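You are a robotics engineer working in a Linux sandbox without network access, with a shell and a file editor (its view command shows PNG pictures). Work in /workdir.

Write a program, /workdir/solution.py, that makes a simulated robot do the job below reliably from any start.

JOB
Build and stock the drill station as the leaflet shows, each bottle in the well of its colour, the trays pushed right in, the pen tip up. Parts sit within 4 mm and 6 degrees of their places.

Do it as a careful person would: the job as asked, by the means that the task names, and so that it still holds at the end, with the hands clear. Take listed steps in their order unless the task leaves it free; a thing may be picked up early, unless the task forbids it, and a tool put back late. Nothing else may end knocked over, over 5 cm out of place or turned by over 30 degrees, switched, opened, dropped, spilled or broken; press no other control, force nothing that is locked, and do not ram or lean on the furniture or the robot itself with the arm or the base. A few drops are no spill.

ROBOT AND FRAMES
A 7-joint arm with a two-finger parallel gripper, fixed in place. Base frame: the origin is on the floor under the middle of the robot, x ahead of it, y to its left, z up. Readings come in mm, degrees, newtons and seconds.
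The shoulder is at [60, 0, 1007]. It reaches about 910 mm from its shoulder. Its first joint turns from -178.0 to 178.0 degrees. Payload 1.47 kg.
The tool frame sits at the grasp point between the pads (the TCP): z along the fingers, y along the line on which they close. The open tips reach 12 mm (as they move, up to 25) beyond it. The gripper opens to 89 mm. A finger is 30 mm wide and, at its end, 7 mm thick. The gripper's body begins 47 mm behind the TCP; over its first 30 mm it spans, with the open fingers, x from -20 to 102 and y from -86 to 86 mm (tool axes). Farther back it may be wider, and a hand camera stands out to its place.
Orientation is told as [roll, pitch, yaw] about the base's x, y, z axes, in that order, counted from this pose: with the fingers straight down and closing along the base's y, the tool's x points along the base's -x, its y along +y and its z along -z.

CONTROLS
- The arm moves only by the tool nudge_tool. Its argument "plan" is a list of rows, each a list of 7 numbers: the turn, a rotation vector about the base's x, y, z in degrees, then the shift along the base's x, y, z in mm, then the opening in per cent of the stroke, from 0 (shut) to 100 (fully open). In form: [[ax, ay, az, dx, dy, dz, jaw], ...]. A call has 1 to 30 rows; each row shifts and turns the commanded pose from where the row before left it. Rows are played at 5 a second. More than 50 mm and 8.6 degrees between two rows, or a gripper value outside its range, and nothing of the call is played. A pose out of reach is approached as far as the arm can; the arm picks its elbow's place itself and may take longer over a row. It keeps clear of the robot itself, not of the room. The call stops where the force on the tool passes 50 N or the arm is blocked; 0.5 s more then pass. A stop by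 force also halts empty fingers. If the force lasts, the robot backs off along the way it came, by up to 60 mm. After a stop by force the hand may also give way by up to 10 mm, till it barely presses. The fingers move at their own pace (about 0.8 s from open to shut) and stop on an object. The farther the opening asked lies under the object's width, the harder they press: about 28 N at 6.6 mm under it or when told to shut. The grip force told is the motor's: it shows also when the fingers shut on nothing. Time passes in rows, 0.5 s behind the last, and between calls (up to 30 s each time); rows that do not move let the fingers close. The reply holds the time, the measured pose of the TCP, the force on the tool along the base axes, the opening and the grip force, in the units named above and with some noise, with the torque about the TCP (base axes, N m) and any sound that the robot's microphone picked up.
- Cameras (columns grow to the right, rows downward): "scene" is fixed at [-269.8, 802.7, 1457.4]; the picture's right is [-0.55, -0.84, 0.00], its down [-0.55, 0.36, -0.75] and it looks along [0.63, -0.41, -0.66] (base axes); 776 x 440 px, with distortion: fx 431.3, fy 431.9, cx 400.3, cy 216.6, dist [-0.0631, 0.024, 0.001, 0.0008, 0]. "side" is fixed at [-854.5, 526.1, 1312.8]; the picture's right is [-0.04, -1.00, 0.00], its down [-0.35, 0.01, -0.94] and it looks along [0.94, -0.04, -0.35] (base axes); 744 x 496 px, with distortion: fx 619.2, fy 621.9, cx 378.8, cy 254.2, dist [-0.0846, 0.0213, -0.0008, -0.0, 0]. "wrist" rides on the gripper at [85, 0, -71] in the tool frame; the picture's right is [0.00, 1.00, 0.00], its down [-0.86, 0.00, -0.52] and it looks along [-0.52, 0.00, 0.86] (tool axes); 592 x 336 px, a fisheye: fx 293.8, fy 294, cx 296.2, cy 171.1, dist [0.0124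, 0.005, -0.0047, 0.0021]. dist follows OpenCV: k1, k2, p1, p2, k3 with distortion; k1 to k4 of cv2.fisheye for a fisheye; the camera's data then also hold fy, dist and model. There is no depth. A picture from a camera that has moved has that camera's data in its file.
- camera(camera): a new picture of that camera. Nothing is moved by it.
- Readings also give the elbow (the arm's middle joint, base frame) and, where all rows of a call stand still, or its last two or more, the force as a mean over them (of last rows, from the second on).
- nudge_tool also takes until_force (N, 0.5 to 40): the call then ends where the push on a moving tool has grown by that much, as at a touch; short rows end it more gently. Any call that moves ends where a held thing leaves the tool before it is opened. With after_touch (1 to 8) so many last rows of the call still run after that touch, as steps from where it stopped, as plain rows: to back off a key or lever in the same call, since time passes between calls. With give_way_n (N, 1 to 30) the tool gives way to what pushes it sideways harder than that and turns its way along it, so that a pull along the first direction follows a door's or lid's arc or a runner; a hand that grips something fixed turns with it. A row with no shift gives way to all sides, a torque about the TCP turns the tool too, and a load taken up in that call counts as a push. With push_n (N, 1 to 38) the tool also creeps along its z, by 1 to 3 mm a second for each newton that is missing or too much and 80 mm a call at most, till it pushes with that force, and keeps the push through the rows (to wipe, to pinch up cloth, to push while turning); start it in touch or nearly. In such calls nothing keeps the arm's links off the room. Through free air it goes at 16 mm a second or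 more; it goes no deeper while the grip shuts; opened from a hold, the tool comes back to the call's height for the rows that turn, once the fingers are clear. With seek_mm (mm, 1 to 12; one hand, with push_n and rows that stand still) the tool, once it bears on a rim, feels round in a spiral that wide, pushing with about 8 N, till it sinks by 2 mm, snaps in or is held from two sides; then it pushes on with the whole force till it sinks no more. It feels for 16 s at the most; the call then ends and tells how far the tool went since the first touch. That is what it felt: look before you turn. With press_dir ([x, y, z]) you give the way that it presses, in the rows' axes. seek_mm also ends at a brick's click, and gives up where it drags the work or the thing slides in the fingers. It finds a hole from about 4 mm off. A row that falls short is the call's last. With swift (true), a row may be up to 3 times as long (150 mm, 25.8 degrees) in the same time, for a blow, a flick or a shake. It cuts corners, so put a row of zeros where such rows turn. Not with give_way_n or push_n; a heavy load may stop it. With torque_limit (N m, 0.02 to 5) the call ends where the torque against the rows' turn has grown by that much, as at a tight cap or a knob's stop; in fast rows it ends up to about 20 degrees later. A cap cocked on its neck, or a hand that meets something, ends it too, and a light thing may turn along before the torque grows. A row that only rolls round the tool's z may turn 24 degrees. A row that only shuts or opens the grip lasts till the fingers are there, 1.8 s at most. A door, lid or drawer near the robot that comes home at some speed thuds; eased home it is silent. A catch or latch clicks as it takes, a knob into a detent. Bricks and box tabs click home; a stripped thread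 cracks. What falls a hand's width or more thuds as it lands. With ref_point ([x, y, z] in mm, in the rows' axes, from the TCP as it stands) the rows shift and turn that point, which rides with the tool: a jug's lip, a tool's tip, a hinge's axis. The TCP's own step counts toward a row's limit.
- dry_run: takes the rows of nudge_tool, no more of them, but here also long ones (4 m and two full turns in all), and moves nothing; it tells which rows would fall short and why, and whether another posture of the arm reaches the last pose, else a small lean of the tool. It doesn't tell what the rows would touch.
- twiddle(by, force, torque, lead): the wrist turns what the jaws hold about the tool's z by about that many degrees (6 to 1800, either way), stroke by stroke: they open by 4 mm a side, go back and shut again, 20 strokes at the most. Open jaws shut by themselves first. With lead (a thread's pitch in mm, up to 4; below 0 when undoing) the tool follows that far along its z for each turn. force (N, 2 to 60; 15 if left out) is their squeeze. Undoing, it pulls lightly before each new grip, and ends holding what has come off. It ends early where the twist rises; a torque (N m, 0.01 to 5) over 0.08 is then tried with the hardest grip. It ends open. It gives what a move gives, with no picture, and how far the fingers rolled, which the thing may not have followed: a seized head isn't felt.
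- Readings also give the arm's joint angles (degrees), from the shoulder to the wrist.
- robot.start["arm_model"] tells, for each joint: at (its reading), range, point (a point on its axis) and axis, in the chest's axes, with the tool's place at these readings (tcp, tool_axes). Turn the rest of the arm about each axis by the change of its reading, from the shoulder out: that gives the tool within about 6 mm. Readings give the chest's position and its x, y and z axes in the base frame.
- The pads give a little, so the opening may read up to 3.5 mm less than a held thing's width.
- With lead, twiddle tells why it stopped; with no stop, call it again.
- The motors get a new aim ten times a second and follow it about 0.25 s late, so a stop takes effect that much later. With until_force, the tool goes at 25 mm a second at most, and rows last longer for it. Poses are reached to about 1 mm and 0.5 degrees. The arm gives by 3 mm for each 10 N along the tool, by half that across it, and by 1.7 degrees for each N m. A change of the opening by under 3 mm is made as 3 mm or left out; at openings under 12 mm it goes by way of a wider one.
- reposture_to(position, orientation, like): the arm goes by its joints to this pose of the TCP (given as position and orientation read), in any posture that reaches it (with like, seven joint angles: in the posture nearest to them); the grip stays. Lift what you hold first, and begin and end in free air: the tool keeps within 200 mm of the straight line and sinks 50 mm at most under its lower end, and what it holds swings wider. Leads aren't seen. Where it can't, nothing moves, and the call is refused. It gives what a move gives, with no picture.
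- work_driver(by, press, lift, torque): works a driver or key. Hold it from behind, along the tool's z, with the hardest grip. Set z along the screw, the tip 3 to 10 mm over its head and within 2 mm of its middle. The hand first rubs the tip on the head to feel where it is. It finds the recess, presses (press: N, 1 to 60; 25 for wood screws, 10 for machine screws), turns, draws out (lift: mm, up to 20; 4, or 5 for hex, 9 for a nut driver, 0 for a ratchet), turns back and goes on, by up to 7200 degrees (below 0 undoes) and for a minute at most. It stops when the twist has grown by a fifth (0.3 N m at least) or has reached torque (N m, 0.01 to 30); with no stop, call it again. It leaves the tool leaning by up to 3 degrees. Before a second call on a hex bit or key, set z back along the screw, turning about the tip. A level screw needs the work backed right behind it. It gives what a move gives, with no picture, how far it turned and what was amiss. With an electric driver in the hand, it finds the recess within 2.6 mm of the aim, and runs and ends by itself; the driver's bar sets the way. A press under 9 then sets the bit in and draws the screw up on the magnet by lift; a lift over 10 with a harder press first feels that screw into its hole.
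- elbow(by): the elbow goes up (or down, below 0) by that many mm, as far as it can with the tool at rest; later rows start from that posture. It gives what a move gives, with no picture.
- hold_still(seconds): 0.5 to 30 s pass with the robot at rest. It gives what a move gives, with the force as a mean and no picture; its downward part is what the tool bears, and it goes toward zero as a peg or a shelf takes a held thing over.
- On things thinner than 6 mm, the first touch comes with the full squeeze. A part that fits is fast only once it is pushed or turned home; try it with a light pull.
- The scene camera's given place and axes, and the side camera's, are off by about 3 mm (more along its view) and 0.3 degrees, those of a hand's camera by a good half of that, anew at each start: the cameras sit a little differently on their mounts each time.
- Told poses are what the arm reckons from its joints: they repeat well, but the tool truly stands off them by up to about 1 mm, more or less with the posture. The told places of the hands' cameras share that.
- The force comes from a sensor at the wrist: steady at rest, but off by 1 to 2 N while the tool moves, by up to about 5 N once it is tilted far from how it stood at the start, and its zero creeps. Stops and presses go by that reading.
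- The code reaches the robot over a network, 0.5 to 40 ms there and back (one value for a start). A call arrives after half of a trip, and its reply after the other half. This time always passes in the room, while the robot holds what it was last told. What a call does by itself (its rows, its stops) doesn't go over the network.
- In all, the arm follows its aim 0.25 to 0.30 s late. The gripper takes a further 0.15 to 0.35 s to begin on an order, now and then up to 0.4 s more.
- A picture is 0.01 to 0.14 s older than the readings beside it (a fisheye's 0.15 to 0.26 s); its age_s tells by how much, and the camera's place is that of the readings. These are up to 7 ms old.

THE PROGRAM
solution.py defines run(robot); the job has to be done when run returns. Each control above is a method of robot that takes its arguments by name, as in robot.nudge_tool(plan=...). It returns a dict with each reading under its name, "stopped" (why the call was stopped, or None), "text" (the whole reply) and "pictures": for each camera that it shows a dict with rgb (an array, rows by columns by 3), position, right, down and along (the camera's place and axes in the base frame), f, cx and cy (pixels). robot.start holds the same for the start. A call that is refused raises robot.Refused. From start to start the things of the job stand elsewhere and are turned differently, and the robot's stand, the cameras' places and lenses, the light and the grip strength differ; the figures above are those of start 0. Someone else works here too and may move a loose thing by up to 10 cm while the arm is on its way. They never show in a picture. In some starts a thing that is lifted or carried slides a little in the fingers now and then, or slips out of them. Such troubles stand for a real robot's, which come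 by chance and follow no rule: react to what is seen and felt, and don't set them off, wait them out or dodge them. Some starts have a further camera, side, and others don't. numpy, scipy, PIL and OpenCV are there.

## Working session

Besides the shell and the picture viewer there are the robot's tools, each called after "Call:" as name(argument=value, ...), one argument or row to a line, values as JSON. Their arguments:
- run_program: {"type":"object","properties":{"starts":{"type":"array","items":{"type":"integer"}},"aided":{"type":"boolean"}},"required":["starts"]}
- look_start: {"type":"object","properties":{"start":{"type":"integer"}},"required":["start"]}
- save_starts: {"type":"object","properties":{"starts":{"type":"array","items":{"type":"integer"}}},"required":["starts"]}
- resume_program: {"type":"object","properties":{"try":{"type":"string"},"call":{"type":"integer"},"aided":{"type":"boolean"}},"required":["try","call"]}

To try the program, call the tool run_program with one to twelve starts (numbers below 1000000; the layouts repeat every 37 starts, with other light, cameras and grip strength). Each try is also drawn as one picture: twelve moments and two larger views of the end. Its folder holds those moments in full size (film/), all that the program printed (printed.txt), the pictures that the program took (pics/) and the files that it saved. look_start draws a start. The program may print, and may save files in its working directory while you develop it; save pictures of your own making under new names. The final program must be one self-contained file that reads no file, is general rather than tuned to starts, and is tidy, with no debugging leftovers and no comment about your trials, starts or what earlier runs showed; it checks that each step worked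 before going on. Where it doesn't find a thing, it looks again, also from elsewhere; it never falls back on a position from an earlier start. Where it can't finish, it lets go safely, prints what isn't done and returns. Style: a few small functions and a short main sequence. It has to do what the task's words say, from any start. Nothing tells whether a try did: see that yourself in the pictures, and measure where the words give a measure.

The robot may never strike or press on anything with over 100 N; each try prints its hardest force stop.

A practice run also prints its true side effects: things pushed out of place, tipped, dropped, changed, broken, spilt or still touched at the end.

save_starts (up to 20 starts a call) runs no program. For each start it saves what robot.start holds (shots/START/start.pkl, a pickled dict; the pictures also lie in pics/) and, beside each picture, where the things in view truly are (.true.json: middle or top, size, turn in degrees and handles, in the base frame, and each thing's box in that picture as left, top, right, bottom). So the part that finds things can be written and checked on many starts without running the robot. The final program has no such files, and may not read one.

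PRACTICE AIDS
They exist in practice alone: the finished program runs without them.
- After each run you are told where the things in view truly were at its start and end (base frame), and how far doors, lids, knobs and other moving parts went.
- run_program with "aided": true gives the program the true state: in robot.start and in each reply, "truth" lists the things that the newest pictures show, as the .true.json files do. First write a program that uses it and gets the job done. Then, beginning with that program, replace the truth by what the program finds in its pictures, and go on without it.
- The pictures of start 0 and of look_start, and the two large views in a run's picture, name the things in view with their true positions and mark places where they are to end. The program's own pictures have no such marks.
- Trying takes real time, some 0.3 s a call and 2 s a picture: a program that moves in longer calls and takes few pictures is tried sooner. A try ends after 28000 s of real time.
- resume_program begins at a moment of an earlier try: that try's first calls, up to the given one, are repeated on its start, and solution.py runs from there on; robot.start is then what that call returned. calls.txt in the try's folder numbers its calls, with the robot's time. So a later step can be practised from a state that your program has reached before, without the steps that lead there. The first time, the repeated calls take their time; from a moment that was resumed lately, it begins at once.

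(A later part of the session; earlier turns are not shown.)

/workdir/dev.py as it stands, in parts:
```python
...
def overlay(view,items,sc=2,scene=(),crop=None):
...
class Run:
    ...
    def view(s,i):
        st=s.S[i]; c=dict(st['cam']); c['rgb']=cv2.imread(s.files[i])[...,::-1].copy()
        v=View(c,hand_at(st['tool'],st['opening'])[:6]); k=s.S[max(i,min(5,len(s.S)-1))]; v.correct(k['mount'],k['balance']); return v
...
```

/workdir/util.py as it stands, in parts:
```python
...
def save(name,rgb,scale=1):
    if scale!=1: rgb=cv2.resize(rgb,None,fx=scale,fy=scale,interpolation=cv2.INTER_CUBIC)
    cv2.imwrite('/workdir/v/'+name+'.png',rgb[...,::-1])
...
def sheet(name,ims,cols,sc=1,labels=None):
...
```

Call:
run_program(
  starts=[0,1,2,3,4,5,7,12,16,24,26,28],
  aided=true,
)

```text
start 0: the program ran to its end; ended at 983 s after 660 calls; force stops 0; side effects: none; picture: runs/021_start0/film.png
truly, at the start (base frame, mm): station base middle [447.0, 462.0, 751.0], turned -40.0 degrees; railed tower side middle [642.0, 334.0, 806.0], turned -45.0 degrees; railed tower side middle [684.0, 291.0, 806.0], turned -45.0 degrees; tower back middle [732.0, 244.0, 801.0], turned -45.0 degrees; tower roof middle [503.0, 152.0, 756.0], turned -132.0 degrees; blue tower tray middle [301.0, 622.0, 752.0], turned -51.0 degrees; pink tower tray middle [125.0, 593.0, 752.0], turned -51.0 degrees; yellow tower tray middle [308.0, 731.0, 752.0], turned -50.0 degrees; teal tower tray middle [180.0, 524.0, 752.0], turned -51.0 degrees; red drill bottle middle [92.0, 666.0, 771.0], turned 132.0 degrees; orange drill bottle middle [652.0, 91.0, 771.0], turned -45.0 degrees; yellow drill bottle middle [213.0, 766.0, 771.0], turned -51.0 degrees;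 green drill bottle middle [608.0, 134.0, 771.0], turned -45.0 degrees; teal drill bottle middle [49.0, 635.0, 771.0], turned -51.0 degrees; blue drill bottle middle [783.0, 134.0, 754.0], turned 52.0 degrees; purple drill bottle middle [654.0, 180.0, 771.0], turned -45.0 degrees
truly, at the end (base frame, mm): station base middle [447.0, 462.0, 751.0], turned -40.0 degrees; railed tower side middle [419.0, 476.0, 806.0], turned -40.0 degrees; railed tower side middle [465.0, 437.0, 806.0], turned 141.0 degrees; tower back middle [477.0, 499.0, 802.0], turned -40.0 degrees; tower roof middle [441.0, 456.0, 866.0], turned -40.0 degrees; blue tower tray middle [436.0, 449.0, 779.0], turned -39.0 degrees; pink tower tray middle [436.0, 451.0, 800.0], turned -40.0 degrees; yellow tower tray middle [438.0, 450.0, 821.0], turned -40.0 degrees; teal tower tray middle [180.0, 524.0, 752.0], turned -51.0 degrees; red drill bottle middle [356.0, 541.0, 771.0], turned 24.0 degrees; orange drill bottle middle [390.0, 513.0, 771.0], turned -91.0 degrees; yellow drill bottle middle [508.0, 416.0, 771.0], turned -6.0 degrees; green drill bottle middle [542.0, 387.0, 771.0], turned -90.0 degrees; teal drill bottle middle [327.0, 507.0, 771.0], turned -81.0 degrees; blue drill bottle middle [362.0, 477.0, 771.0], turned -162.0 degrees; purple drill bottle middle [479.0, 381.0, 771.0], turned -31.0 degrees
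no grip leads from where the teal tray is to its place
no grip leads from where the teal tray is to its place
no grip leads from where the teal tray is to its place
no grip leads from where the teal tray is to its place
no grip leads from where the teal tray is to its place
no grip leads from where the teal tray is to its place
no grip leads from where the teal tray is to its place
no grip leads from where the teal tray is to its place
no grip leads from where the teal tray is to its place
no grip leads from where the teal tray is to its place
no grip leads from where the teal tray is to its place
no grip leads from where the teal tray is to its place
giving up at the teal tray
not done: teal tray, pen, wax pot

start 1: the program ran to its end; ended at 952 s after 682 calls; force stops 0; side effects: none; picture: runs/021_start1/film.png
truly, at the start (base frame, mm): station base middle [505.0, -13.0, 751.0], turned -91.0 degrees; railed tower side middle [590.0, -218.0, 806.0], turned -90.0 degrees; railed tower side middle [590.0, -278.0, 806.0], turned -90.0 degrees; tower back middle [590.0, -345.0, 801.0], turned -90.0 degrees; tower roof middle [455.0, -243.0, 756.0], turned -90.0 degrees; blue tower tray middle [602.0, 204.0, 752.0], turned -91.0 degrees; pink tower tray middle [449.0, 295.0, 752.0], turned -91.0 degrees; yellow tower tray middle [604.0, 292.0, 752.0], turned -91.0 degrees; teal tower tray middle [447.0, 207.0, 752.0], turned -91.0 degrees; red drill bottle middle [501.0, 408.0, 771.0], turned 168.0 degrees; orange drill bottle middle [417.0, -352.0, 771.0], turned 81.0 degrees; yellow drill bottle middle [642.0, 410.0, 771.0], turned 26.0 degrees; green drill bottle middle [375.0, -304.0, 771.0], turned 87.0 degrees; teal drill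 bottle middle [422.0, 404.0, 771.0], turned 138.0 degrees; blue drill bottle middle [496.0, -455.0, 754.0], turned -173.0 degrees; purple drill bottle middle [515.0, -330.0, 771.0], turned -70.0 degrees
truly, at the end (base frame, mm): station base middle [505.0, -13.0, 751.0], turned -91.0 degrees; railed tower side middle [497.0, 17.0, 806.0], turned -91.0 degrees; railed tower side middle [497.0, -43.0, 806.0], turned 89.0 degrees; tower back middle [552.0, -13.0, 802.0], turned -91.0 degrees; tower roof middle [498.0, -14.0, 866.0], turned -91.0 degrees; blue tower tray middle [487.0, -13.0, 779.0], turned -91.0 degrees; pink tower tray middle [488.0, -13.0, 800.0], turned -91.0 degrees; yellow tower tray middle [489.0, -13.0, 821.0], turned -91.0 degrees; teal tower tray middle [489.0, -13.0, 842.0], turned -91.0 degrees; red drill bottle middle [508.0, 108.0, 771.0], turned -160.0 degrees; orange drill bottle middle [508.0, 62.0, 771.0], turned -166.0 degrees; yellow drill bottle middle [506.0, -89.0, 771.0], turned -106.0 degrees; green drill bottle middle [506.0, -135.0, 771.0], turned 162.0 degrees; teal drill bottle middle [464.0, 108.0, 771.0], turned 104.0 degrees; blue drill bottle middle [463.0, 64.0, 771.0], turned 33.0 degrees; purple drill bottle middle [461.0, -88.0, 771.0], turned -84.0 degrees
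not done: nothing

start 2: the program ran to its end; ended at 884 s after 658 calls; force stops 0; side effects: none; picture: runs/021_start2/film.png
truly, at the start (base frame, mm): station base middle [495.0, -55.0, 751.0], turned -90.0 degrees; railed tower side middle [536.0, -258.0, 806.0], turned -88.0 degrees; railed tower side middle [539.0, -318.0, 806.0], turned -88.0 degrees; tower back middle [542.0, -385.0, 801.0], turned -88.0 degrees; tower roof middle [402.0, -289.0, 756.0], turned -88.0 degrees; blue tower tray middle [561.0, 164.0, 752.0], turned 108.0 degrees; pink tower tray middle [362.0, 245.0, 752.0], turned -85.0 degrees; yellow tower tray middle [517.0, 257.0, 752.0], turned -85.0 degrees; teal tower tray middle [305.0, 109.0, 751.0], turned -74.0 degrees; red drill bottle middle [412.0, 344.0, 771.0], turned -116.0 degrees; orange drill bottle middle [405.0, -470.0, 771.0], turned -116.0 degrees; yellow drill bottle middle [532.0, 339.0, 771.0], turned -85.0 degrees; green drill bottle middle [376.0, -382.0, 771.0], turned -88.0 degrees; teal drill bottle middle [351.0, 335.0, 771.0], turned -90.0 degrees; blue drill bottle middle [478.0, -467.0, 771.0], turned 28.0 degrees; purple drill bottle middle [429.0, -407.0, 771.0], turned 26.0 degrees
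truly, at the end (base frame, mm): station base middle [495.0, -55.0, 751.0], turned -90.0 degrees; railed tower side middle [487.0, -25.0, 806.0], turned -90.0 degrees; railed tower side middle [487.0, -85.0, 806.0], turned 90.0 degrees; tower back middle [542.0, -55.0, 802.0], turned -90.0 degrees; tower roof middle [488.0, -55.0, 866.0], turned -90.0 degrees; blue tower tray middle [478.0, -55.0, 779.0], turned -90.0 degrees; pink tower tray middle [479.0, -55.0, 800.0], turned -90.0 degrees; yellow tower tray middle [479.0, -55.0, 821.0], turned -90.0 degrees; teal tower tray middle [480.0, -55.0, 842.0], turned -90.0 degrees; red drill bottle middle [497.0, 66.0, 771.0], turned -55.0 degrees; orange drill bottle middle [498.0, 21.0, 771.0], turned -11.0 degrees; yellow drill bottle middle [498.0, -131.0, 771.0], turned -84.0 degrees; green drill bottle middle [498.0, -176.0, 771.0], turned -15.0 degrees; teal drill bottle middle [453.0, 66.0, 771.0], turned -134.0 degrees; blue drill bottle middle [453.0, 21.0, 771.0], turned 75.0 degrees; purple drill bottle middle [452.0, -131.0, 771.0], turned 73.0 degrees
not done: nothing

start 3: the program ran to its end; ended at 1121 s after 807 calls; force stops 0; side effects: none; picture: runs/021_start3/film.png
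truly, at the start (base frame, mm): station base middle [436.0, 483.0, 751.0], turned -43.0 degrees; railed tower side middle [607.0, 369.0, 806.0], turned -45.0 degrees; railed tower side middle [649.0, 327.0, 806.0], turned -45.0 degrees; tower back middle [697.0, 279.0, 801.0], turned -45.0 degrees; tower roof middle [529.0, 256.0, 756.0], turned -45.0 degrees; blue tower tray middle [291.0, 654.0, 752.0], turned -45.0 degrees; pink tower tray middle [119.0, 607.0, 752.0], turned -45.0 degrees; yellow tower tray middle [257.0, 766.0, 752.0], turned -63.0 degrees; teal tower tray middle [181.0, 544.0, 752.0], turned -45.0 degrees; red drill bottle middle [88.0, 689.0, 771.0], turned -45.0 degrees; orange drill bottle middle [665.0, 88.0, 754.0], turned -134.0 degrees; yellow drill bottle middle [177.0, 810.0, 771.0], turned 108.0 degrees; green drill bottle middle [546.0, 113.0, 771.0], turned -89.0 degrees; teal drill bottle middle [11.0, 648.0, 771.0], turned 44.0 degrees; blue drill bottle middle [756.0, 176.0, 754.0], turned 50.0 degrees; purple drill bottle middle [614.0, 200.0, 771.0], turned -117.0 degrees
truly, at the end (base frame, mm): station base middle [436.0, 483.0, 751.0], turned -43.0 degrees; railed tower side middle [453.0, 457.0, 806.0], turned 137.0 degrees; railed tower side middle [409.0, 498.0, 806.0], turned -43.0 degrees; tower back middle [469.0, 517.0, 802.0], turned 137.0 degrees; tower roof middle [432.0, 478.0, 866.0], turned -43.0 degrees; blue tower tray middle [425.0, 470.0, 779.0], turned -43.0 degrees; pink tower tray middle [425.0, 471.0, 800.0], turned -43.0 degrees; yellow tower tray middle [426.0, 472.0, 821.0], turned -43.0 degrees; teal tower tray middle [426.0, 473.0, 842.0], turned -43.0 degrees; red drill bottle middle [349.0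, 567.0, 771.0], turned 60.0 degrees; orange drill bottle middle [383.0, 537.0, 771.0], turned -10.0 degrees; yellow drill bottle middle [493.0, 433.0, 771.0], turned -12.0 degrees; green drill bottle middle [527.0, 403.0, 771.0], turned 2.0 degrees; teal drill bottle middle [319.0, 535.0, 771.0], turned 17.0 degrees; blue drill bottle middle [352.0, 503.0, 771.0], turned 162.0 degrees; purple drill bottle middle [463.0, 400.0, 771.0], turned -88.0 degrees
the red bottle is not where it was
no grip leads from where the wax pot is to its place
no grip leads from where the wax pot is to its place
no grip leads from where the wax pot is to its place
no grip leads from where the wax pot is to its place
no grip leads from where the wax pot is to its place
no grip leads from where the wax pot is to its place
no grip leads from where the wax pot is to its place
no grip leads from where the wax pot is to its place
no grip leads from where the wax pot is to its place
no grip leads from where the wax pot is to its place
no grip leads from where the wax pot is to its place
no grip leads from where the wax pot is to its place
giving up at the wax pot
not done: wax pot

start 4: the program ran to its end; ended at 1061 s after 775 calls; force stops 0; side effects: none; picture: runs/021_start4/film.png
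truly, at the start (base frame, mm): station base middle [452.0, 363.0, 751.0], turned -47.0 degrees; railed tower side middle [642.0, 263.0, 806.0], turned -45.0 degrees; railed tower side middle [684.0, 221.0, 806.0], turned -45.0 degrees; tower back middle [732.0, 173.0, 801.0], turned -45.0 degrees; tower roof middle [564.0, 150.0, 756.0], turned -45.0 degrees; blue tower tray middle [329.0, 549.0, 752.0], turned -42.0 degrees; pink tower tray middle [142.0, 499.0, 752.0], turned 136.0 degrees; yellow tower tray middle [300.0, 669.0, 752.0], turned -135.0 degrees; teal tower tray middle [217.0, 386.0, 752.0], turned 68.0 degrees; red drill bottle middle [125.0, 679.0, 754.0], turned -125.0 degrees; orange drill bottle middle [625.0, -35.0, 771.0], turned -74.0 degrees; yellow drill bottle middle [207.0, 715.0, 771.0], turned -33.0 degrees; green drill bottle middle [608.0, 64.0, 771.0], turned -45.0 degrees; teal drill bottle middle [85.0, 541.0, 771.0], turned -109.0 degrees; blue drill bottle middle [735.0, 6.0, 754.0], turned -132.0 degrees; purple drill bottle middle [674.0, 128.0, 771.0], turned -148.0 degrees
truly, at the end (base frame, mm): station base middle [452.0, 363.0, 751.0], turned -47.0 degrees; railed tower side middle [426.0, 380.0, 806.0], turned -48.0 degrees; railed tower side middle [467.0, 336.0, 806.0], turned 133.0 degrees; tower back middle [487.0, 394.0, 802.0], turned -47.0 degrees; tower roof middle [447.0, 359.0, 866.0], turned -48.0 degrees; blue tower tray middle [439.0, 351.0, 779.0], turned -47.0 degrees; pink tower tray middle [439.0, 352.0, 800.0], turned -48.0 degrees; yellow tower tray middle [440.0, 352.0, 821.0], turned -48.0 degrees; teal tower tray middle [440.0, 353.0, 842.0], turned -48.0 degrees; red drill bottle middle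 [371.0, 454.0, 771.0], turned 136.0 degrees; orange drill bottle middle [403.0, 420.0, 771.0], turned -89.0 degrees; yellow drill bottle middle [505.0, 308.0, 771.0], turned -77.0 degrees; green drill bottle middle [536.0, 275.0, 771.0], turned -91.0 degrees; teal drill bottle middle [339.0, 424.0, 771.0], turned -153.0 degrees; blue drill bottle middle [369.0, 389.0, 771.0], turned 32.0 degrees; purple drill bottle middle [472.0, 279.0, 771.0], turned 179.0 degrees
the pink tray is not where it was
the pink tray slipped out of the fingers
the pen slipped out of the fingers
the pen was not found
giving up at the pen
not done: pen, wax pot

start 5: the program ran to its end; ended at 1178 s after 853 calls; force stops 0; side effects: none; picture: runs/021_start5/film.png
truly, at the start (base frame, mm): station base middle [308.0, 447.0, 751.0], turned -46.0 degrees; railed tower side middle [505.0, 342.0, 806.0], turned -45.0 degrees; railed tower side middle [548.0, 300.0, 806.0], turned -45.0 degrees; tower back middle [595.0, 252.0, 801.0], turned -45.0 degrees; tower roof middle [357.0, 170.0, 756.0], turned -75.0 degrees; blue tower tray middle [185.0, 619.0, 752.0], turned -45.0 degrees; pink tower tray middle [13.0, 571.0, 752.0], turned -45.0 degrees; yellow tower tray middle [147.0, 745.0, 752.0], turned -133.0 degrees; teal tower tray middle [61.0, 465.0, 752.0], turned -86.0 degrees; red drill bottle middle [-98.0, 677.0, 754.0], turned -134.0 degrees; orange drill bottle middle [496.0, 36.0, 771.0], turned 65.0 degrees; yellow drill bottle middle [47.0, 756.0, 771.0], turned -62.0 degrees; green drill bottle middle [487.0, 154.0, 771.0], turned 22.0 degrees; teal drill bottle middle [-62.0, 582.0, 771.0], turned 36.0 degrees; blue drill bottle middle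 [565.0, 165.0, 771.0], turned 166.0 degrees; purple drill bottle middle [518.0, 189.0, 771.0], turned -45.0 degrees
truly, at the end (base frame, mm): station base middle [308.0, 447.0, 751.0], turned -46.0 degrees; railed tower side middle [281.0, 463.0, 807.0], turned -46.0 degrees; railed tower side middle [323.0, 420.0, 806.0], turned 134.0 degrees; tower back middle [341.0, 480.0, 802.0], turned -46.0 degrees; tower roof middle [302.0, 442.0, 866.0], turned -46.0 degrees; blue tower tray middle [295.0, 435.0, 779.0], turned -46.0 degrees; pink tower tray middle [296.0, 435.0, 800.0], turned -46.0 degrees; yellow tower tray middle [296.0, 437.0, 821.0], turned -46.0 degrees; teal tower tray middle [297.0, 435.0, 842.0], turned -46.0 degrees; red drill bottle middle [224.0, 534.0, 771.0], turned -124.0 degrees; orange drill bottle middle [256.0, 503.0, 771.0], turned 54.0 degrees; yellow drill bottle middle [362.0, 394.0, 771.0], turned 151.0 degrees; green drill bottle middle [393.0, 362.0, 771.0], turned -64.0 degrees; teal drill bottle middle [192.0, 504.0, 771.0], turned -10.0 degrees; blue drill bottle middle [224.0, 471.0, 771.0], turned -122.0 degrees; purple drill bottle middle [330.0, 363.0, 771.0], turned -33.0 degrees
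the pink tray was not found
the pink tray went in, but cannot be seen there
no grip leads from where the wax pot is to its place
no grip leads from where the wax pot is to its place
no grip leads from where the wax pot is to its place
no grip leads from where the wax pot is to its place
no grip leads from where the wax pot is to its place
no grip leads from where the wax pot is to its place
no grip leads from where the wax pot is to its place
no grip leads from where the wax pot is to its place
no grip leads from where the wax pot is to its place
no grip leads from where the wax pot is to its place
no grip leads from where the wax pot is to its place
no grip leads from where the wax pot is to its place
giving up at the wax pot
not done: wax pot

start 7: the program ran to its end; ended at 1188 s after 872 calls; force stops 0; side effects: none; picture: runs/021_start7/film.png
truly, at the start (base frame, mm): station base middle [353.0, 431.0, 751.0], turned -49.0 degrees; railed tower side middle [547.0, 314.0, 806.0], turned -45.0 degrees; railed tower side middle [589.0, 272.0, 806.0], turned -45.0 degrees; tower back middle [636.0, 224.0, 801.0], turned -45.0 degrees; tower roof middle [469.0, 202.0, 756.0], turned -45.0 degrees; blue tower tray middle [217.0, 598.0, 752.0], turned -42.0 degrees; pink tower tray middle [48.0, 540.0, 752.0], turned -42.0 degrees; yellow tower tray middle [163.0, 684.0, 752.0], turned -45.0 degrees; teal tower tray middle [122.0, 402.0, 750.0], turned -129.0 degrees; red drill bottle middle [3.0, 627.0, 771.0], turned -43.0 degrees; orange drill bottle middle [592.0, 21.0, 754.0], turned -133.0 degrees; yellow drill bottle middle [100.0, 757.0, 771.0], turned -21.0 degrees; green drill bottle middle [514.0, 134.0, 771.0], turned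 46.0 degrees; teal drill bottle middle [-57.0, 590.0, 771.0], turned -69.0 degrees; blue drill bottle middle [666.0, 84.0, 754.0], turned 39.0 degrees; purple drill bottle middle [590.0, 132.0, 771.0], turned -176.0 degrees
truly, at the end (base frame, mm): station base middle [353.0, 431.0, 751.0], turned -49.0 degrees; railed tower side middle [328.0, 449.0, 806.0], turned -49.0 degrees; railed tower side middle [368.0, 404.0, 806.0], turned 131.0 degrees; tower back middle [388.0, 462.0, 802.0], turned -49.0 degrees; tower roof middle [348.0, 427.0, 866.0], turned -49.0 degrees; blue tower tray middle [340.0, 421.0, 779.0], turned -49.0 degrees; pink tower tray middle [340.0, 421.0, 800.0], turned -49.0 degrees; yellow tower tray middle [341.0, 420.0, 821.0], turned -49.0 degrees; teal tower tray middle [341.0, 421.0, 842.0], turned -49.0 degrees; red drill bottle middle [275.0, 523.0, 771.0], turned -70.0 degrees; orange drill bottle middle [305.0, 490.0, 771.0], turned 52.0 degrees; yellow drill bottle middle [405.0, 376.0, 771.0], turned -80.0 degrees; green drill bottle middle [435.0, 342.0, 771.0], turned 3.0 degrees; teal drill bottle middle [242.0, 494.0, 771.0], turned -101.0 degrees; blue drill bottle middle [270.0, 460.0, 771.0], turned -172.0 degrees; purple drill bottle middle [372.0, 346.0, 771.0], turned -143.0 degrees
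no grip leads from where the wax pot is to its place
no grip leads from where the wax pot is to its place
no grip leads from where the wax pot is to its place
no grip leads from where the wax pot is to its place
no grip leads from where the wax pot is to its place
no grip leads from where the wax pot is to its place
no grip leads from where the wax pot is to its place
no grip leads from where the wax pot is to its place
no grip leads from where the wax pot is to its place
no grip leads from where the wax pot is to its place
no grip leads from where the wax pot is to its place
no grip leads from where the wax pot is to its place
giving up at the wax pot
not done: wax pot

start 12: the program ran to its end; ended at 1052 s after 753 calls; force stops 0; side effects: none; picture: runs/021_start12/film.png
truly, at the start (base frame, mm): station base middle [465.0, 389.0, 751.0], turned -45.0 degrees; railed tower side middle [642.0, 263.0, 806.0], turned -45.0 degrees; railed tower side middle [684.0, 221.0, 806.0], turned -45.0 degrees; tower back middle [732.0, 173.0, 801.0], turned -45.0 degrees; tower roof middle [564.0, 150.0, 756.0], turned -45.0 degrees; blue tower tray middle [342.0, 569.0, 752.0], turned -42.0 degrees; pink tower tray middle [173.0, 513.0, 752.0], turned -42.0 degrees; yellow tower tray middle [276.0, 628.0, 752.0], turned -42.0 degrees; teal tower tray middle [246.0, 373.0, 749.0], turned -32.0 degrees; red drill bottle middle [87.0, 643.0, 754.0], turned -139.0 degrees; orange drill bottle middle [735.0, 17.0, 754.0], turned 56.0 degrees; yellow drill bottle middle [226.0, 734.0, 771.0], turned -157.0 degrees; green drill bottle middle [618.0, 45.0, 771.0], turned -177.0 degrees; teal drill bottle middle [121.0, 543.0, 771.0], turned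 152.0 degrees; blue drill bottle middle [756.0, 41.0, 754.0], turned 46.0 degrees; purple drill bottle middle [654.0, 110.0, 771.0], turned -45.0 degrees
truly, at the end (base frame, mm): station base middle [465.0, 389.0, 751.0], turned -45.0 degrees; railed tower side middle [439.0, 405.0, 806.0], turned -45.0 degrees; railed tower side middle [481.0, 363.0, 806.0], turned 135.0 degrees; tower back middle [498.0, 422.0, 802.0], turned 135.0 degrees; tower roof middle [460.0, 384.0, 866.0], turned -45.0 degrees; blue tower tray middle [453.0, 377.0, 779.0], turned -45.0 degrees; pink tower tray middle [454.0, 377.0, 800.0], turned -45.0 degrees; yellow tower tray middle [454.0, 377.0, 821.0], turned -45.0 degrees; teal tower tray middle [455.0, 378.0, 842.0], turned -45.0 degrees; red drill bottle middle [381.0, 476.0, 771.0], turned -34.0 degrees; orange drill bottle middle [412.0, 444.0, 771.0], turned 40.0 degrees; yellow drill bottle middle [520.0, 337.0, 771.0], turned 157.0 degrees; green drill bottle middle [554.0, 305.0, 771.0], turned 154.0 degrees; teal drill bottle middle [349.0, 444.0, 771.0], turned 123.0 degrees; blue drill bottle middle [381.0, 412.0, 771.0], turned 124.0 degrees; purple drill bottle middle [490.0, 305.0, 771.0], turned -18.0 degrees
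not done: nothing

start 16: the program ran to its end; ended at 1094 s after 775 calls; force stops 0; side effects: none; picture: runs/021_start16/film.png
truly, at the start (base frame, mm): station base middle [473.0, -7.0, 751.0], turned -86.0 degrees; railed tower side middle [552.0, -214.0, 806.0], turned -91.0 degrees; railed tower side middle [550.0, -274.0, 806.0], turned -91.0 degrees; tower back middle [549.0, -341.0, 801.0], turned -91.0 degrees; tower roof middle [416.0, -235.0, 756.0], turned -91.0 degrees; blue tower tray middle [529.0, 205.0, 752.0], turned 112.0 degrees; pink tower tray middle [363.0, 295.0, 752.0], turned -90.0 degrees; yellow tower tray middle [518.0, 295.0, 752.0], turned -90.0 degrees; teal tower tray middle [333.0, 207.0, 752.0], turned 112.0 degrees; red drill bottle middle [364.0, 449.0, 754.0], turned 177.0 degrees; orange drill bottle middle [328.0, -451.0, 754.0], turned -4.0 degrees; yellow drill bottle middle [566.0, 446.0, 754.0], turned 178.0 degrees; green drill bottle middle [339.0, -343.0, 771.0], turned -105.0 degrees; teal drill bottle middle [330.0, 375.0, 771.0], turned -90.0 degrees; blue drill bottle middle [423.0, -399.0, 771.0], turned -26.0 degrees; purple drill bottle middle [449.0, -328.0, 771.0], turned -91.0 degrees
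truly, at the end (base frame, mm): station base middle [473.0, -7.0, 751.0], turned -86.0 degrees; railed tower side middle [467.0, -37.0, 806.0], turned 94.0 degrees; railed tower side middle [463.0, 23.0, 806.0], turned -86.0 degrees; tower back middle [520.0, -3.0, 802.0], turned -86.0 degrees; tower roof middle [466.0, -8.0, 866.0], turned -86.0 degrees; blue tower tray middle [456.0, -7.0, 779.0], turned -86.0 degrees; pink tower tray middle [457.0, -7.0, 800.0], turned -86.0 degrees; yellow tower tray middle [457.0, -7.0, 821.0], turned -86.0 degrees; teal tower tray middle [456.0, -7.0, 842.0], turned -86.0 degrees; red drill bottle middle [467.0, 114.0, 771.0], turned -83.0 degrees; orange drill bottle middle [470.0, 69.0, 771.0], turned -165.0 degrees; yellow drill bottle middle [480.0, -83.0, 771.0], turned -157.0 degrees; green drill bottle middle [484.0, -127.0, 771.0], turned -33.0 degrees; teal drill bottle middle [422.0, 112.0, 771.0], turned -136.0 degrees; blue drill bottle middle [425.0, 66.0, 771.0], turned 17.0 degrees; purple drill bottle middle [436.0, -86.0, 771.0], turned -49.0 degrees
the green bottle is not where it was
no grip leads from where the wax pot is to its place
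no grip leads from where the wax pot is to its place
the wax pot was not found
giving up at the wax pot
not done: wax pot

start 24: the program ran to its end; ended at 1242 s after 837 calls; force stops 0; side effects: none; picture: runs/021_start24/film.png
truly, at the start (base frame, mm): station base middle [403.0, 385.0, 751.0], turned -49.0 degrees; railed tower side middle [571.0, 263.0, 806.0], turned -45.0 degrees; railed tower side middle [614.0, 221.0, 806.0], turned -45.0 degrees; tower back middle [661.0, 173.0, 801.0], turned -45.0 degrees; tower roof middle [494.0, 150.0, 756.0], turned -45.0 degrees; blue tower tray middle [255.0, 548.0, 752.0], turned -45.0 degrees; pink tower tray middle [83.0, 501.0, 752.0], turned -45.0 degrees; yellow tower tray middle [193.0, 610.0, 752.0], turned -45.0 degrees; teal tower tray middle [139.0, 421.0, 752.0], turned 162.0 degrees; red drill bottle middle [18.0, 649.0, 754.0], turned -139.0 degrees; orange drill bottle middle [631.0, -18.0, 754.0], turned -132.0 degrees; yellow drill bottle middle [159.0, 661.0, 771.0], turned 17.0 degrees; green drill bottle middle [527.0, 73.0, 771.0], turned -125.0 degrees; teal drill bottle middle [-43.0, 588.0, 754.0], turned 45.0 degrees; blue drill bottle middle [627.0, 66.0, 771.0], turned -45.0 degrees; purple drill bottle middle [583.0, 110.0, 771.0], turned -45.0 degrees
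truly, at the end (base frame, mm): station base middle [403.0, 385.0, 751.0], turned -49.0 degrees; railed tower side middle [377.0, 403.0, 806.0], turned -49.0 degrees; railed tower side middle [417.0, 357.0, 806.0], turned 131.0 degrees; tower back middle [438.0, 415.0, 802.0], turned -49.0 degrees; tower roof middle [397.0, 381.0, 866.0], turned -49.0 degrees; blue tower tray middle [389.0, 374.0, 779.0], turned -49.0 degrees; pink tower tray middle [390.0, 374.0, 800.0], turned -49.0 degrees; yellow tower tray middle [391.0, 374.0, 821.0], turned -49.0 degrees; teal tower tray middle [391.0, 374.0, 842.0], turned -49.0 degrees; red drill bottle middle [324.0, 478.0, 771.0], turned 166.0 degrees; orange drill bottle middle [354.0, 444.0, 771.0], turned -61.0 degrees; yellow drill bottle middle [453.0, 329.0, 771.0], turned 32.0 degrees; green drill bottle middle [484.0, 295.0, 771.0], turned -53.0 degrees; teal drill bottle middle [291.0, 448.0, 771.0], turned 37.0 degrees; blue drill bottle middle [321.0, 414.0, 771.0], turned 29.0 degrees; purple drill bottle middle [420.0, 299.0, 771.0], turned 43.0 degrees
the red bottle slipped out of the fingers
the teal bottle slipped out of the fingers
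the wax pot is not where it was
not done: nothing

start 26: the program ran to its end; ended at 1053 s after 784 calls; force stops 0; side effects: none; picture: runs/021_start26/film.png
truly, at the start (base frame, mm): station base middle [455.0, 2.0, 751.0], turned -88.0 degrees; railed tower side middle [540.0, -218.0, 806.0], turned -90.0 degrees; railed tower side middle [540.0, -278.0, 806.0], turned -90.0 degrees; tower back middle [540.0, -345.0, 801.0], turned -90.0 degrees; tower roof middle [405.0, -243.0, 756.0], turned -90.0 degrees; blue tower tray middle [529.0, 220.0, 752.0], turned 87.0 degrees; pink tower tray middle [358.0, 306.0, 752.0], turned -85.0 degrees; yellow tower tray middle [513.0, 320.0, 752.0], turned -85.0 degrees; teal tower tray middle [366.0, 218.0, 752.0], turned -85.0 degrees; red drill bottle middle [388.0, 415.0, 771.0], turned 83.0 degrees; orange drill bottle middle [370.0, -364.0, 771.0], turned -79.0 degrees; yellow drill bottle middle [546.0, 423.0, 771.0], turned 153.0 degrees; green drill bottle middle [320.0, -307.0, 771.0], turned 11.0 degrees; teal drill bottle middle [318.0, 383.0, 771.0], turned -85.0 degrees; blue drill bottle middle [478.0, -457.0, 754.0], turned 3.0 degrees; purple drill bottle middle [473.0, -341.0, 771.0], turned -61.0 degrees
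truly, at the end (base frame, mm): station base middle [455.0, 2.0, 751.0], turned -88.0 degrees; railed tower side middle [446.0, 31.0, 806.0], turned -88.0 degrees; railed tower side middle [448.0, -29.0, 806.0], turned 92.0 degrees; tower back middle [502.0, 3.0, 802.0], turned -88.0 degrees; tower roof middle [447.0, 2.0, 866.0], turned 92.0 degrees; blue tower tray middle [437.0, 0.0, 779.0], turned -88.0 degrees; pink tower tray middle [438.0, 1.0, 800.0], turned -88.0 degrees; yellow tower tray middle [439.0, 0.0, 821.0], turned -88.0 degrees; teal tower tray middle [438.0, 0.0, 842.0], turned -88.0 degrees; red drill bottle middle [452.0, 123.0, 771.0], turned 52.0 degrees; orange drill bottle middle [454.0, 77.0, 771.0], turned -3.0 degrees; yellow drill bottle middle [459.0, -74.0, 771.0], turned 100.0 degrees; green drill bottle middle [461.0, -119.0, 771.0], turned 80.0 degrees; teal drill bottle middle [408.0, 121.0, 771.0], turned -117.0 degrees; blue drill bottle middle [409.0, 77.0, 771.0], turned -138.0 degrees; purple drill bottle middle [414.0, -76.0, 771.0], turned -46.0 degrees
the teal bottle is not where it was
the blue tray has shifted in the fingers
not done: nothing

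start 28: the program ran to its end; ended at 1136 s after 828 calls; force stops 0; side effects: none; picture: runs/021_start28/film.png
truly, at the start (base frame, mm): station base middle [415.0, 323.0, 751.0], turned -40.0 degrees; railed tower side middle [607.0, 228.0, 806.0], turned -45.0 degrees; railed tower side middle [649.0, 185.0, 806.0], turned -45.0 degrees; tower back middle [697.0, 138.0, 801.0], turned -45.0 degrees; tower roof middle [529.0, 115.0, 756.0], turned -45.0 degrees; blue tower tray middle [284.0, 520.0, 752.0], turned -41.0 degrees; pink tower tray middle [115.0, 462.0, 752.0], turned -41.0 degrees; yellow tower tray middle [208.0, 580.0, 752.0], turned 136.0 degrees; teal tower tray middle [187.0, 328.0, 751.0], turned -175.0 degrees; red drill bottle middle [-6.0, 557.0, 754.0], turned -125.0 degrees; orange drill bottle middle [624.0, -93.0, 754.0], turned -118.0 degrees; yellow drill bottle middle [132.0, 643.0, 771.0], turned -71.0 degrees; green drill bottle middle [581.0, 47.0, 771.0], turned -120.0 degrees; teal drill bottle middle [34.0, 490.0, 771.0], turned -41.0 degrees; blue drill bottle middle [700.0, 51.0, 771.0], turned 53.0 degrees; purple drill bottle middle [619.0, 74.0, 771.0], turned -45.0 degrees
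truly, at the end (base frame, mm): station base middle [415.0, 323.0, 751.0], turned -40.0 degrees; railed tower side middle [387.0, 337.0, 806.0], turned -40.0 degrees; railed tower side middle [433.0, 298.0, 806.0], turned 140.0 degrees; tower back middle [445.0, 359.0, 802.0], turned -40.0 degrees; tower roof middle [410.0, 318.0, 866.0], turned -40.0 degrees; blue tower tray middle [403.0, 310.0, 779.0], turned -40.0 degrees; pink tower tray middle [404.0, 310.0, 800.0], turned -40.0 degrees; yellow tower tray middle [405.0, 311.0, 821.0], turned -40.0 degrees; teal tower tray middle [405.0, 310.0, 842.0], turned -40.0 degrees; red drill bottle middle [323.0, 403.0, 771.0], turned -6.0 degrees; orange drill bottle middle [358.0, 374.0, 771.0], turned 173.0 degrees; yellow drill bottle middle [474.0, 276.0, 771.0], turned 151.0 degrees; green drill bottle middle [509.0, 247.0, 771.0], turned 166.0 degrees; teal drill bottle middle [295.0, 369.0, 771.0], turned -73.0 degrees; blue drill bottle middle [329.0, 339.0, 771.0], turned 97.0 degrees; purple drill bottle middle [446.0, 242.0, 771.0], turned -31.0 degrees
the orange bottle does not go in
the fingers met something at the teal tray
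the pen slipped out of the fingers
the pen was not found
giving up at the pen
not done: pen, wax pot
```

```bash
cd /workdir; for s in 3 5 7 16 24 1 2; do echo "== $s"; grep -n "wax pot" runs/021_start$s/log.txt | grep -v SETBACK | head -6 | cut -c1-200; done; echo; grep -n "teal tray" runs/021_start0/log.txt | head -5 | cut -c1-200
```

```text
== 3
30:  41.5  search wax pot 9 ([-33.5, 200.6, -20.8], 'yaw 0 tilt 4.2 score 0.42')
653:1010.6  search wax pot 2 False
656:1018.2  search wax pot 4 ([72.8, 206.1, -16.0], 'yaw 0 tilt 0.0 score 0.59')
662:1027.7  search wax pot 2 ([140.7, 206.6, -16.0], 'yaw 0 tilt 0.0 score 0.62')
668:1037.0  search wax pot 2 ([94.0, 206.1, -16.0], 'yaw 0 tilt 0.0 score 0.58')
674:1046.7  search wax pot 2 ([140.6, 206.4, -16.0], 'yaw 0 tilt 0.0 score 0.59')
== 5
30:  39.0  search wax pot 9 ([6.5, 193.1, -20.5], 'yaw -181 tilt 5.4 score 0.43')
684:1046.7  search wax pot 2 ([118.3, 193.3, -21.1], 'yaw -0 tilt 3.0 score 0.51')
690:1059.3  search wax pot 2 ([181.6, 193.4, -22.0], 'yaw -180 tilt 0.0 score 0.52')
696:1072.1  search wax pot 2 ([111.3, 195.8, -16.0], 'yaw -180 tilt 0.0 score 0.37')
702:1083.8  search wax pot 2 ([179.8, 193.6, -16.0], 'yaw -180 tilt 0.0 score 0.29')
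708:1097.5  search wax pot 2 ([111.5, 196.3, -16.0], 'yaw -0 tilt 0.0 score 0.40')
== 7
30:  39.4  search wax pot 9 ([-163.9, 152.1, -22.0], 'yaw -180 tilt 0.0 score 0.60')
615: 957.3  search wax pot 2 False
618: 964.9  search wax pot 4 ([-33.7, 156.2, -22.0], 'yaw -181 tilt 0.0 score 0.57')
624: 979.1  search wax pot 2 ([-61.0, 157.3, -16.0], 'yaw -180 tilt 0.0 score 0.43')
630: 992.4  search wax pot 2 False
634:1000.7  search wax pot 4 ([-58.7, 157.3, -16.0], 'yaw -180 tilt 0.0 score 0.49')
== 16
31:  45.5  search wax pot 9 ([25.3, 190.2, -21.0], 'yaw -181 tilt 3.4 score 0.35')
678:1060.9  search wax pot 2 ([137.6, 184.6, -22.0], 'yaw -180 tilt 0.0 score 0.49')
684:1074.1  search wax pot 2 False
687:1080.9  search wax pot 4 False
692:1094.4  search wax pot 8 False
== 24
30:  41.3  search wax pot 9 ([243.3, -177.5, -16.0], 'yaw 2 tilt 0.0 score 0.82')
722:1178.9 PLAN wax pot  lean 0/0 cost 4.0 w 32.4 [13.0, -9.0, -0.0, 144.0, 0.0, 45.0, -15.0] [48.0, 8.0, -0.0, 110.0, 0.0, 62.0, -7.0]
725:1184.9  fit take wax pot pic 118 score 0.80 d [1.0, 0.1, -0.0] [-0.0, -0.0, -0.7]
728:1192.3  fit take wax pot pic 119 score 0.03 d [-1.7, -0.3, 0.0] [0.0, -0.0, 0.0]
734:1202.4  search wax pot 2 ([297.4, -174.8, -16.0], 'yaw -0 tilt 0.0 score 0.78')
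735:1202.4 PLAN wax pot  lean 0/0 cost 3.3 w 32.4 [7.0, -4.0, -0.0, 138.0, 0.0, 45.0, -4.0] [48.0, 8.0, -0.0, 110.0, 0.0, 62.0, -7.0]
== 1
31:  43.3  search wax pot 9 ([415.7, -123.5, -16.0], 'yaw -183 tilt 0.0 score 0.80')
590: 909.6 PLAN wax pot  lean 0/0 cost 2.6 w 32.4 [-53.0, 18.0, 0.0, 111.0, 0.0, 51.0, 40.0] [-2.0, -5.0, 0.0, 126.0, 0.0, 60.0, 44.0]
593: 916.1  fit take wax pot pic 99 score 0.82 d [-0.3, 0.4, -0.2] [0.0, -0.0, 1.0]
596: 923.5  fit take wax pot pic 100 score 0.90 d [-0.7, -0.2, -0.2] [-0.0, 0.0, -0.7]
603: 936.7  fit tried wax pot pic 101 score 0.89 d [0.1, 0.2, 0.3] [-0.2, 0.2, -0.0]
607: 940.2  fit tried wax pot pic 102 score 0.93 d [0.1, 0.3, 0.1] [0.1, -0.1, 0.0]
== 2
31:  41.1  search wax pot 9 ([325.6, -177.9, -16.0], 'yaw -179 tilt 0.0 score 0.81')
570: 847.9 PLAN wax pot  lean 0/0 cost 2.3 w 32.4 [-56.0, 5.0, 0.0, 128.0, -0.0, 47.0, -12.0] [-7.0, -6.0, 0.0, 127.0, -0.0, 60.0, -7.0]
573: 853.2  fit take wax pot pic 95 score 0.87 d [-0.4, -0.1, -0.1] [0.0, 0.0, 0.7]
576: 858.1  fit take wax pot pic 96 score 0.82 d [-0.1, -0.1, -0.0] [0.0, 0.0, 0.3]
583: 869.4  fit tried wax pot pic 97 score 0.92 d [0.3, -0.4, 0.0] [-0.2, -0.0, -0.0]
587: 872.8  fit tried wax pot pic 98 score 0.93 d [0.1, -0.1, 0.7] [0.3, -0.0, -0.0]

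20:  43.7  search teal tray 9 ([-233.0, -63.0, -16.0], 'yaw -12 tilt 0.0 score 0.72')
519: 810.3 SETBACK no grip leads from where the teal tray is to its place
524: 825.6  search teal tray 2 ([-233.4, -62.6, -16.0], 'yaw -12 tilt 0.0 score 0.92')
525: 825.6 SETBACK no grip leads from where the teal tray is to its place
530: 841.4  search teal tray 2 ([-233.2, -62.7, -16.0], 'yaw -12 tilt 0.0 score 0.92')
```

View /workdir/runs/021_start4/film.png

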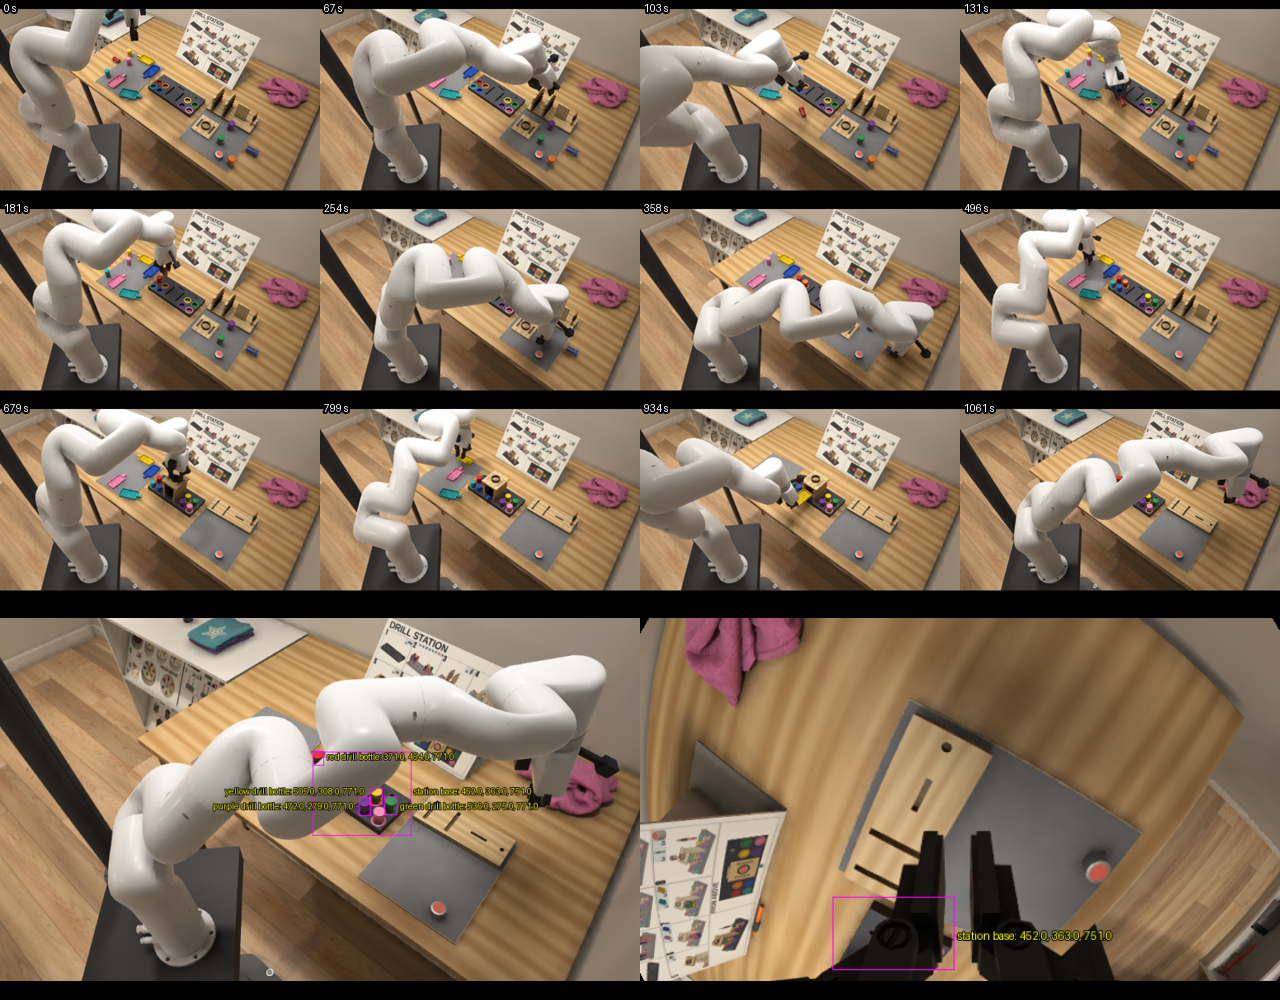

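```bash
cd /workdir; for s in 3 5 7 16; do sed -n 1,32p runs/021_start$s/log.txt | grep "search\|SETBACK" | cut -c1-130 | grep "leaflet\|rack\|wax\|pen\|base"; done
cat > t36.py <<'EOF'
from dev import *
ims=[]
for s in (3,7):
    R=Run(f'021_start{s}')
    st=R.S[10]
    for i in (0,6,8):
        v=R.view(i); ims.append(overlay(v,[(R.parts[n],st['poses'][n]) for n in ('wax pot','leaflet') if st['poses'][n] is not None],1))
save(sheet(ims,3),'a.png') if False else cv2.imwrite('a.png',np.vstack([np.hstack(ims[:3]),np.hstack(ims[3:])])[...,::-1])
EOF
python t36.py
```

```text
   0.0  search base 3 ([-0.0, -0.0, 0.0], 'yaw 0 tilt 0.0 score 0.71')
  20.4  search leaflet 6 ([28.4, 179.1, -15.7], 'yaw 1 tilt 0.0 score 0.83')
  41.5  search rack 9 ([289.9, 28.8, 0.0], 'yaw -2 tilt 0.0 score 0.57')
  41.5  search wax pot 9 ([-33.5, 200.6, -20.8], 'yaw 0 tilt 4.2 score 0.42')
  41.5  search pen 9 ([389.7, 24.6, -0.1], 'yaw 7 tilt 0.0 score 0.57')
   0.0  search base 3 ([0.0, 0.0, 0.0], 'yaw -0 tilt 0.0 score 0.75')
  20.9  search leaflet 6 ([69.6, 171.1, -18.3], 'yaw -1 tilt 0.0 score 0.70')
  39.0  search rack 9 ([300.4, 69.5, 0.0], 'yaw 1 tilt 0.0 score 0.61')
  39.0  search wax pot 9 ([6.5, 193.1, -20.5], 'yaw -181 tilt 5.4 score 0.43')
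  39.0  search pen 9 ([400.6, 70.9, -0.1], 'yaw -1 tilt 0.0 score 0.70')
   0.0  search base 3 ([0.0, 0.0, 0.0], 'yaw 0 tilt 0.0 score 0.60')
  20.6  search leaflet 6 ([-100.6, 132.0, -16.7], 'yaw 0 tilt 0.0 score 0.64')
  39.4  search rack 9 ([302.9, 73.4, 0.0], 'yaw -177 tilt 0.0 score 0.63')
  39.4  search wax pot 9 ([-163.9, 152.1, -22.0], 'yaw -180 tilt 0.0 score 0.60')
  39.4  search pen 9 ([403.1, 79.3, -0.1], 'yaw -0 tilt 0.0 score 0.70')
   0.0  search base 3 ([0.0, 0.0, -0.0], 'yaw 0 tilt 0.0 score 0.66')
  21.0  search leaflet 6 ([86.1, 165.7, -17.7], 'yaw -5 tilt 0.0 score 0.54')
  45.5  search rack 9 ([299.1, 56.4, 0.0], 'yaw -185 tilt 0.0 score 0.63')
  45.5  search wax pot 9 ([25.3, 190.2, -21.0], 'yaw -181 tilt 3.4 score 0.35')
  45.5  search pen 9 ([398.4, 46.7, -0.1], 'yaw -187 tilt 0.0 score 0.65')
```

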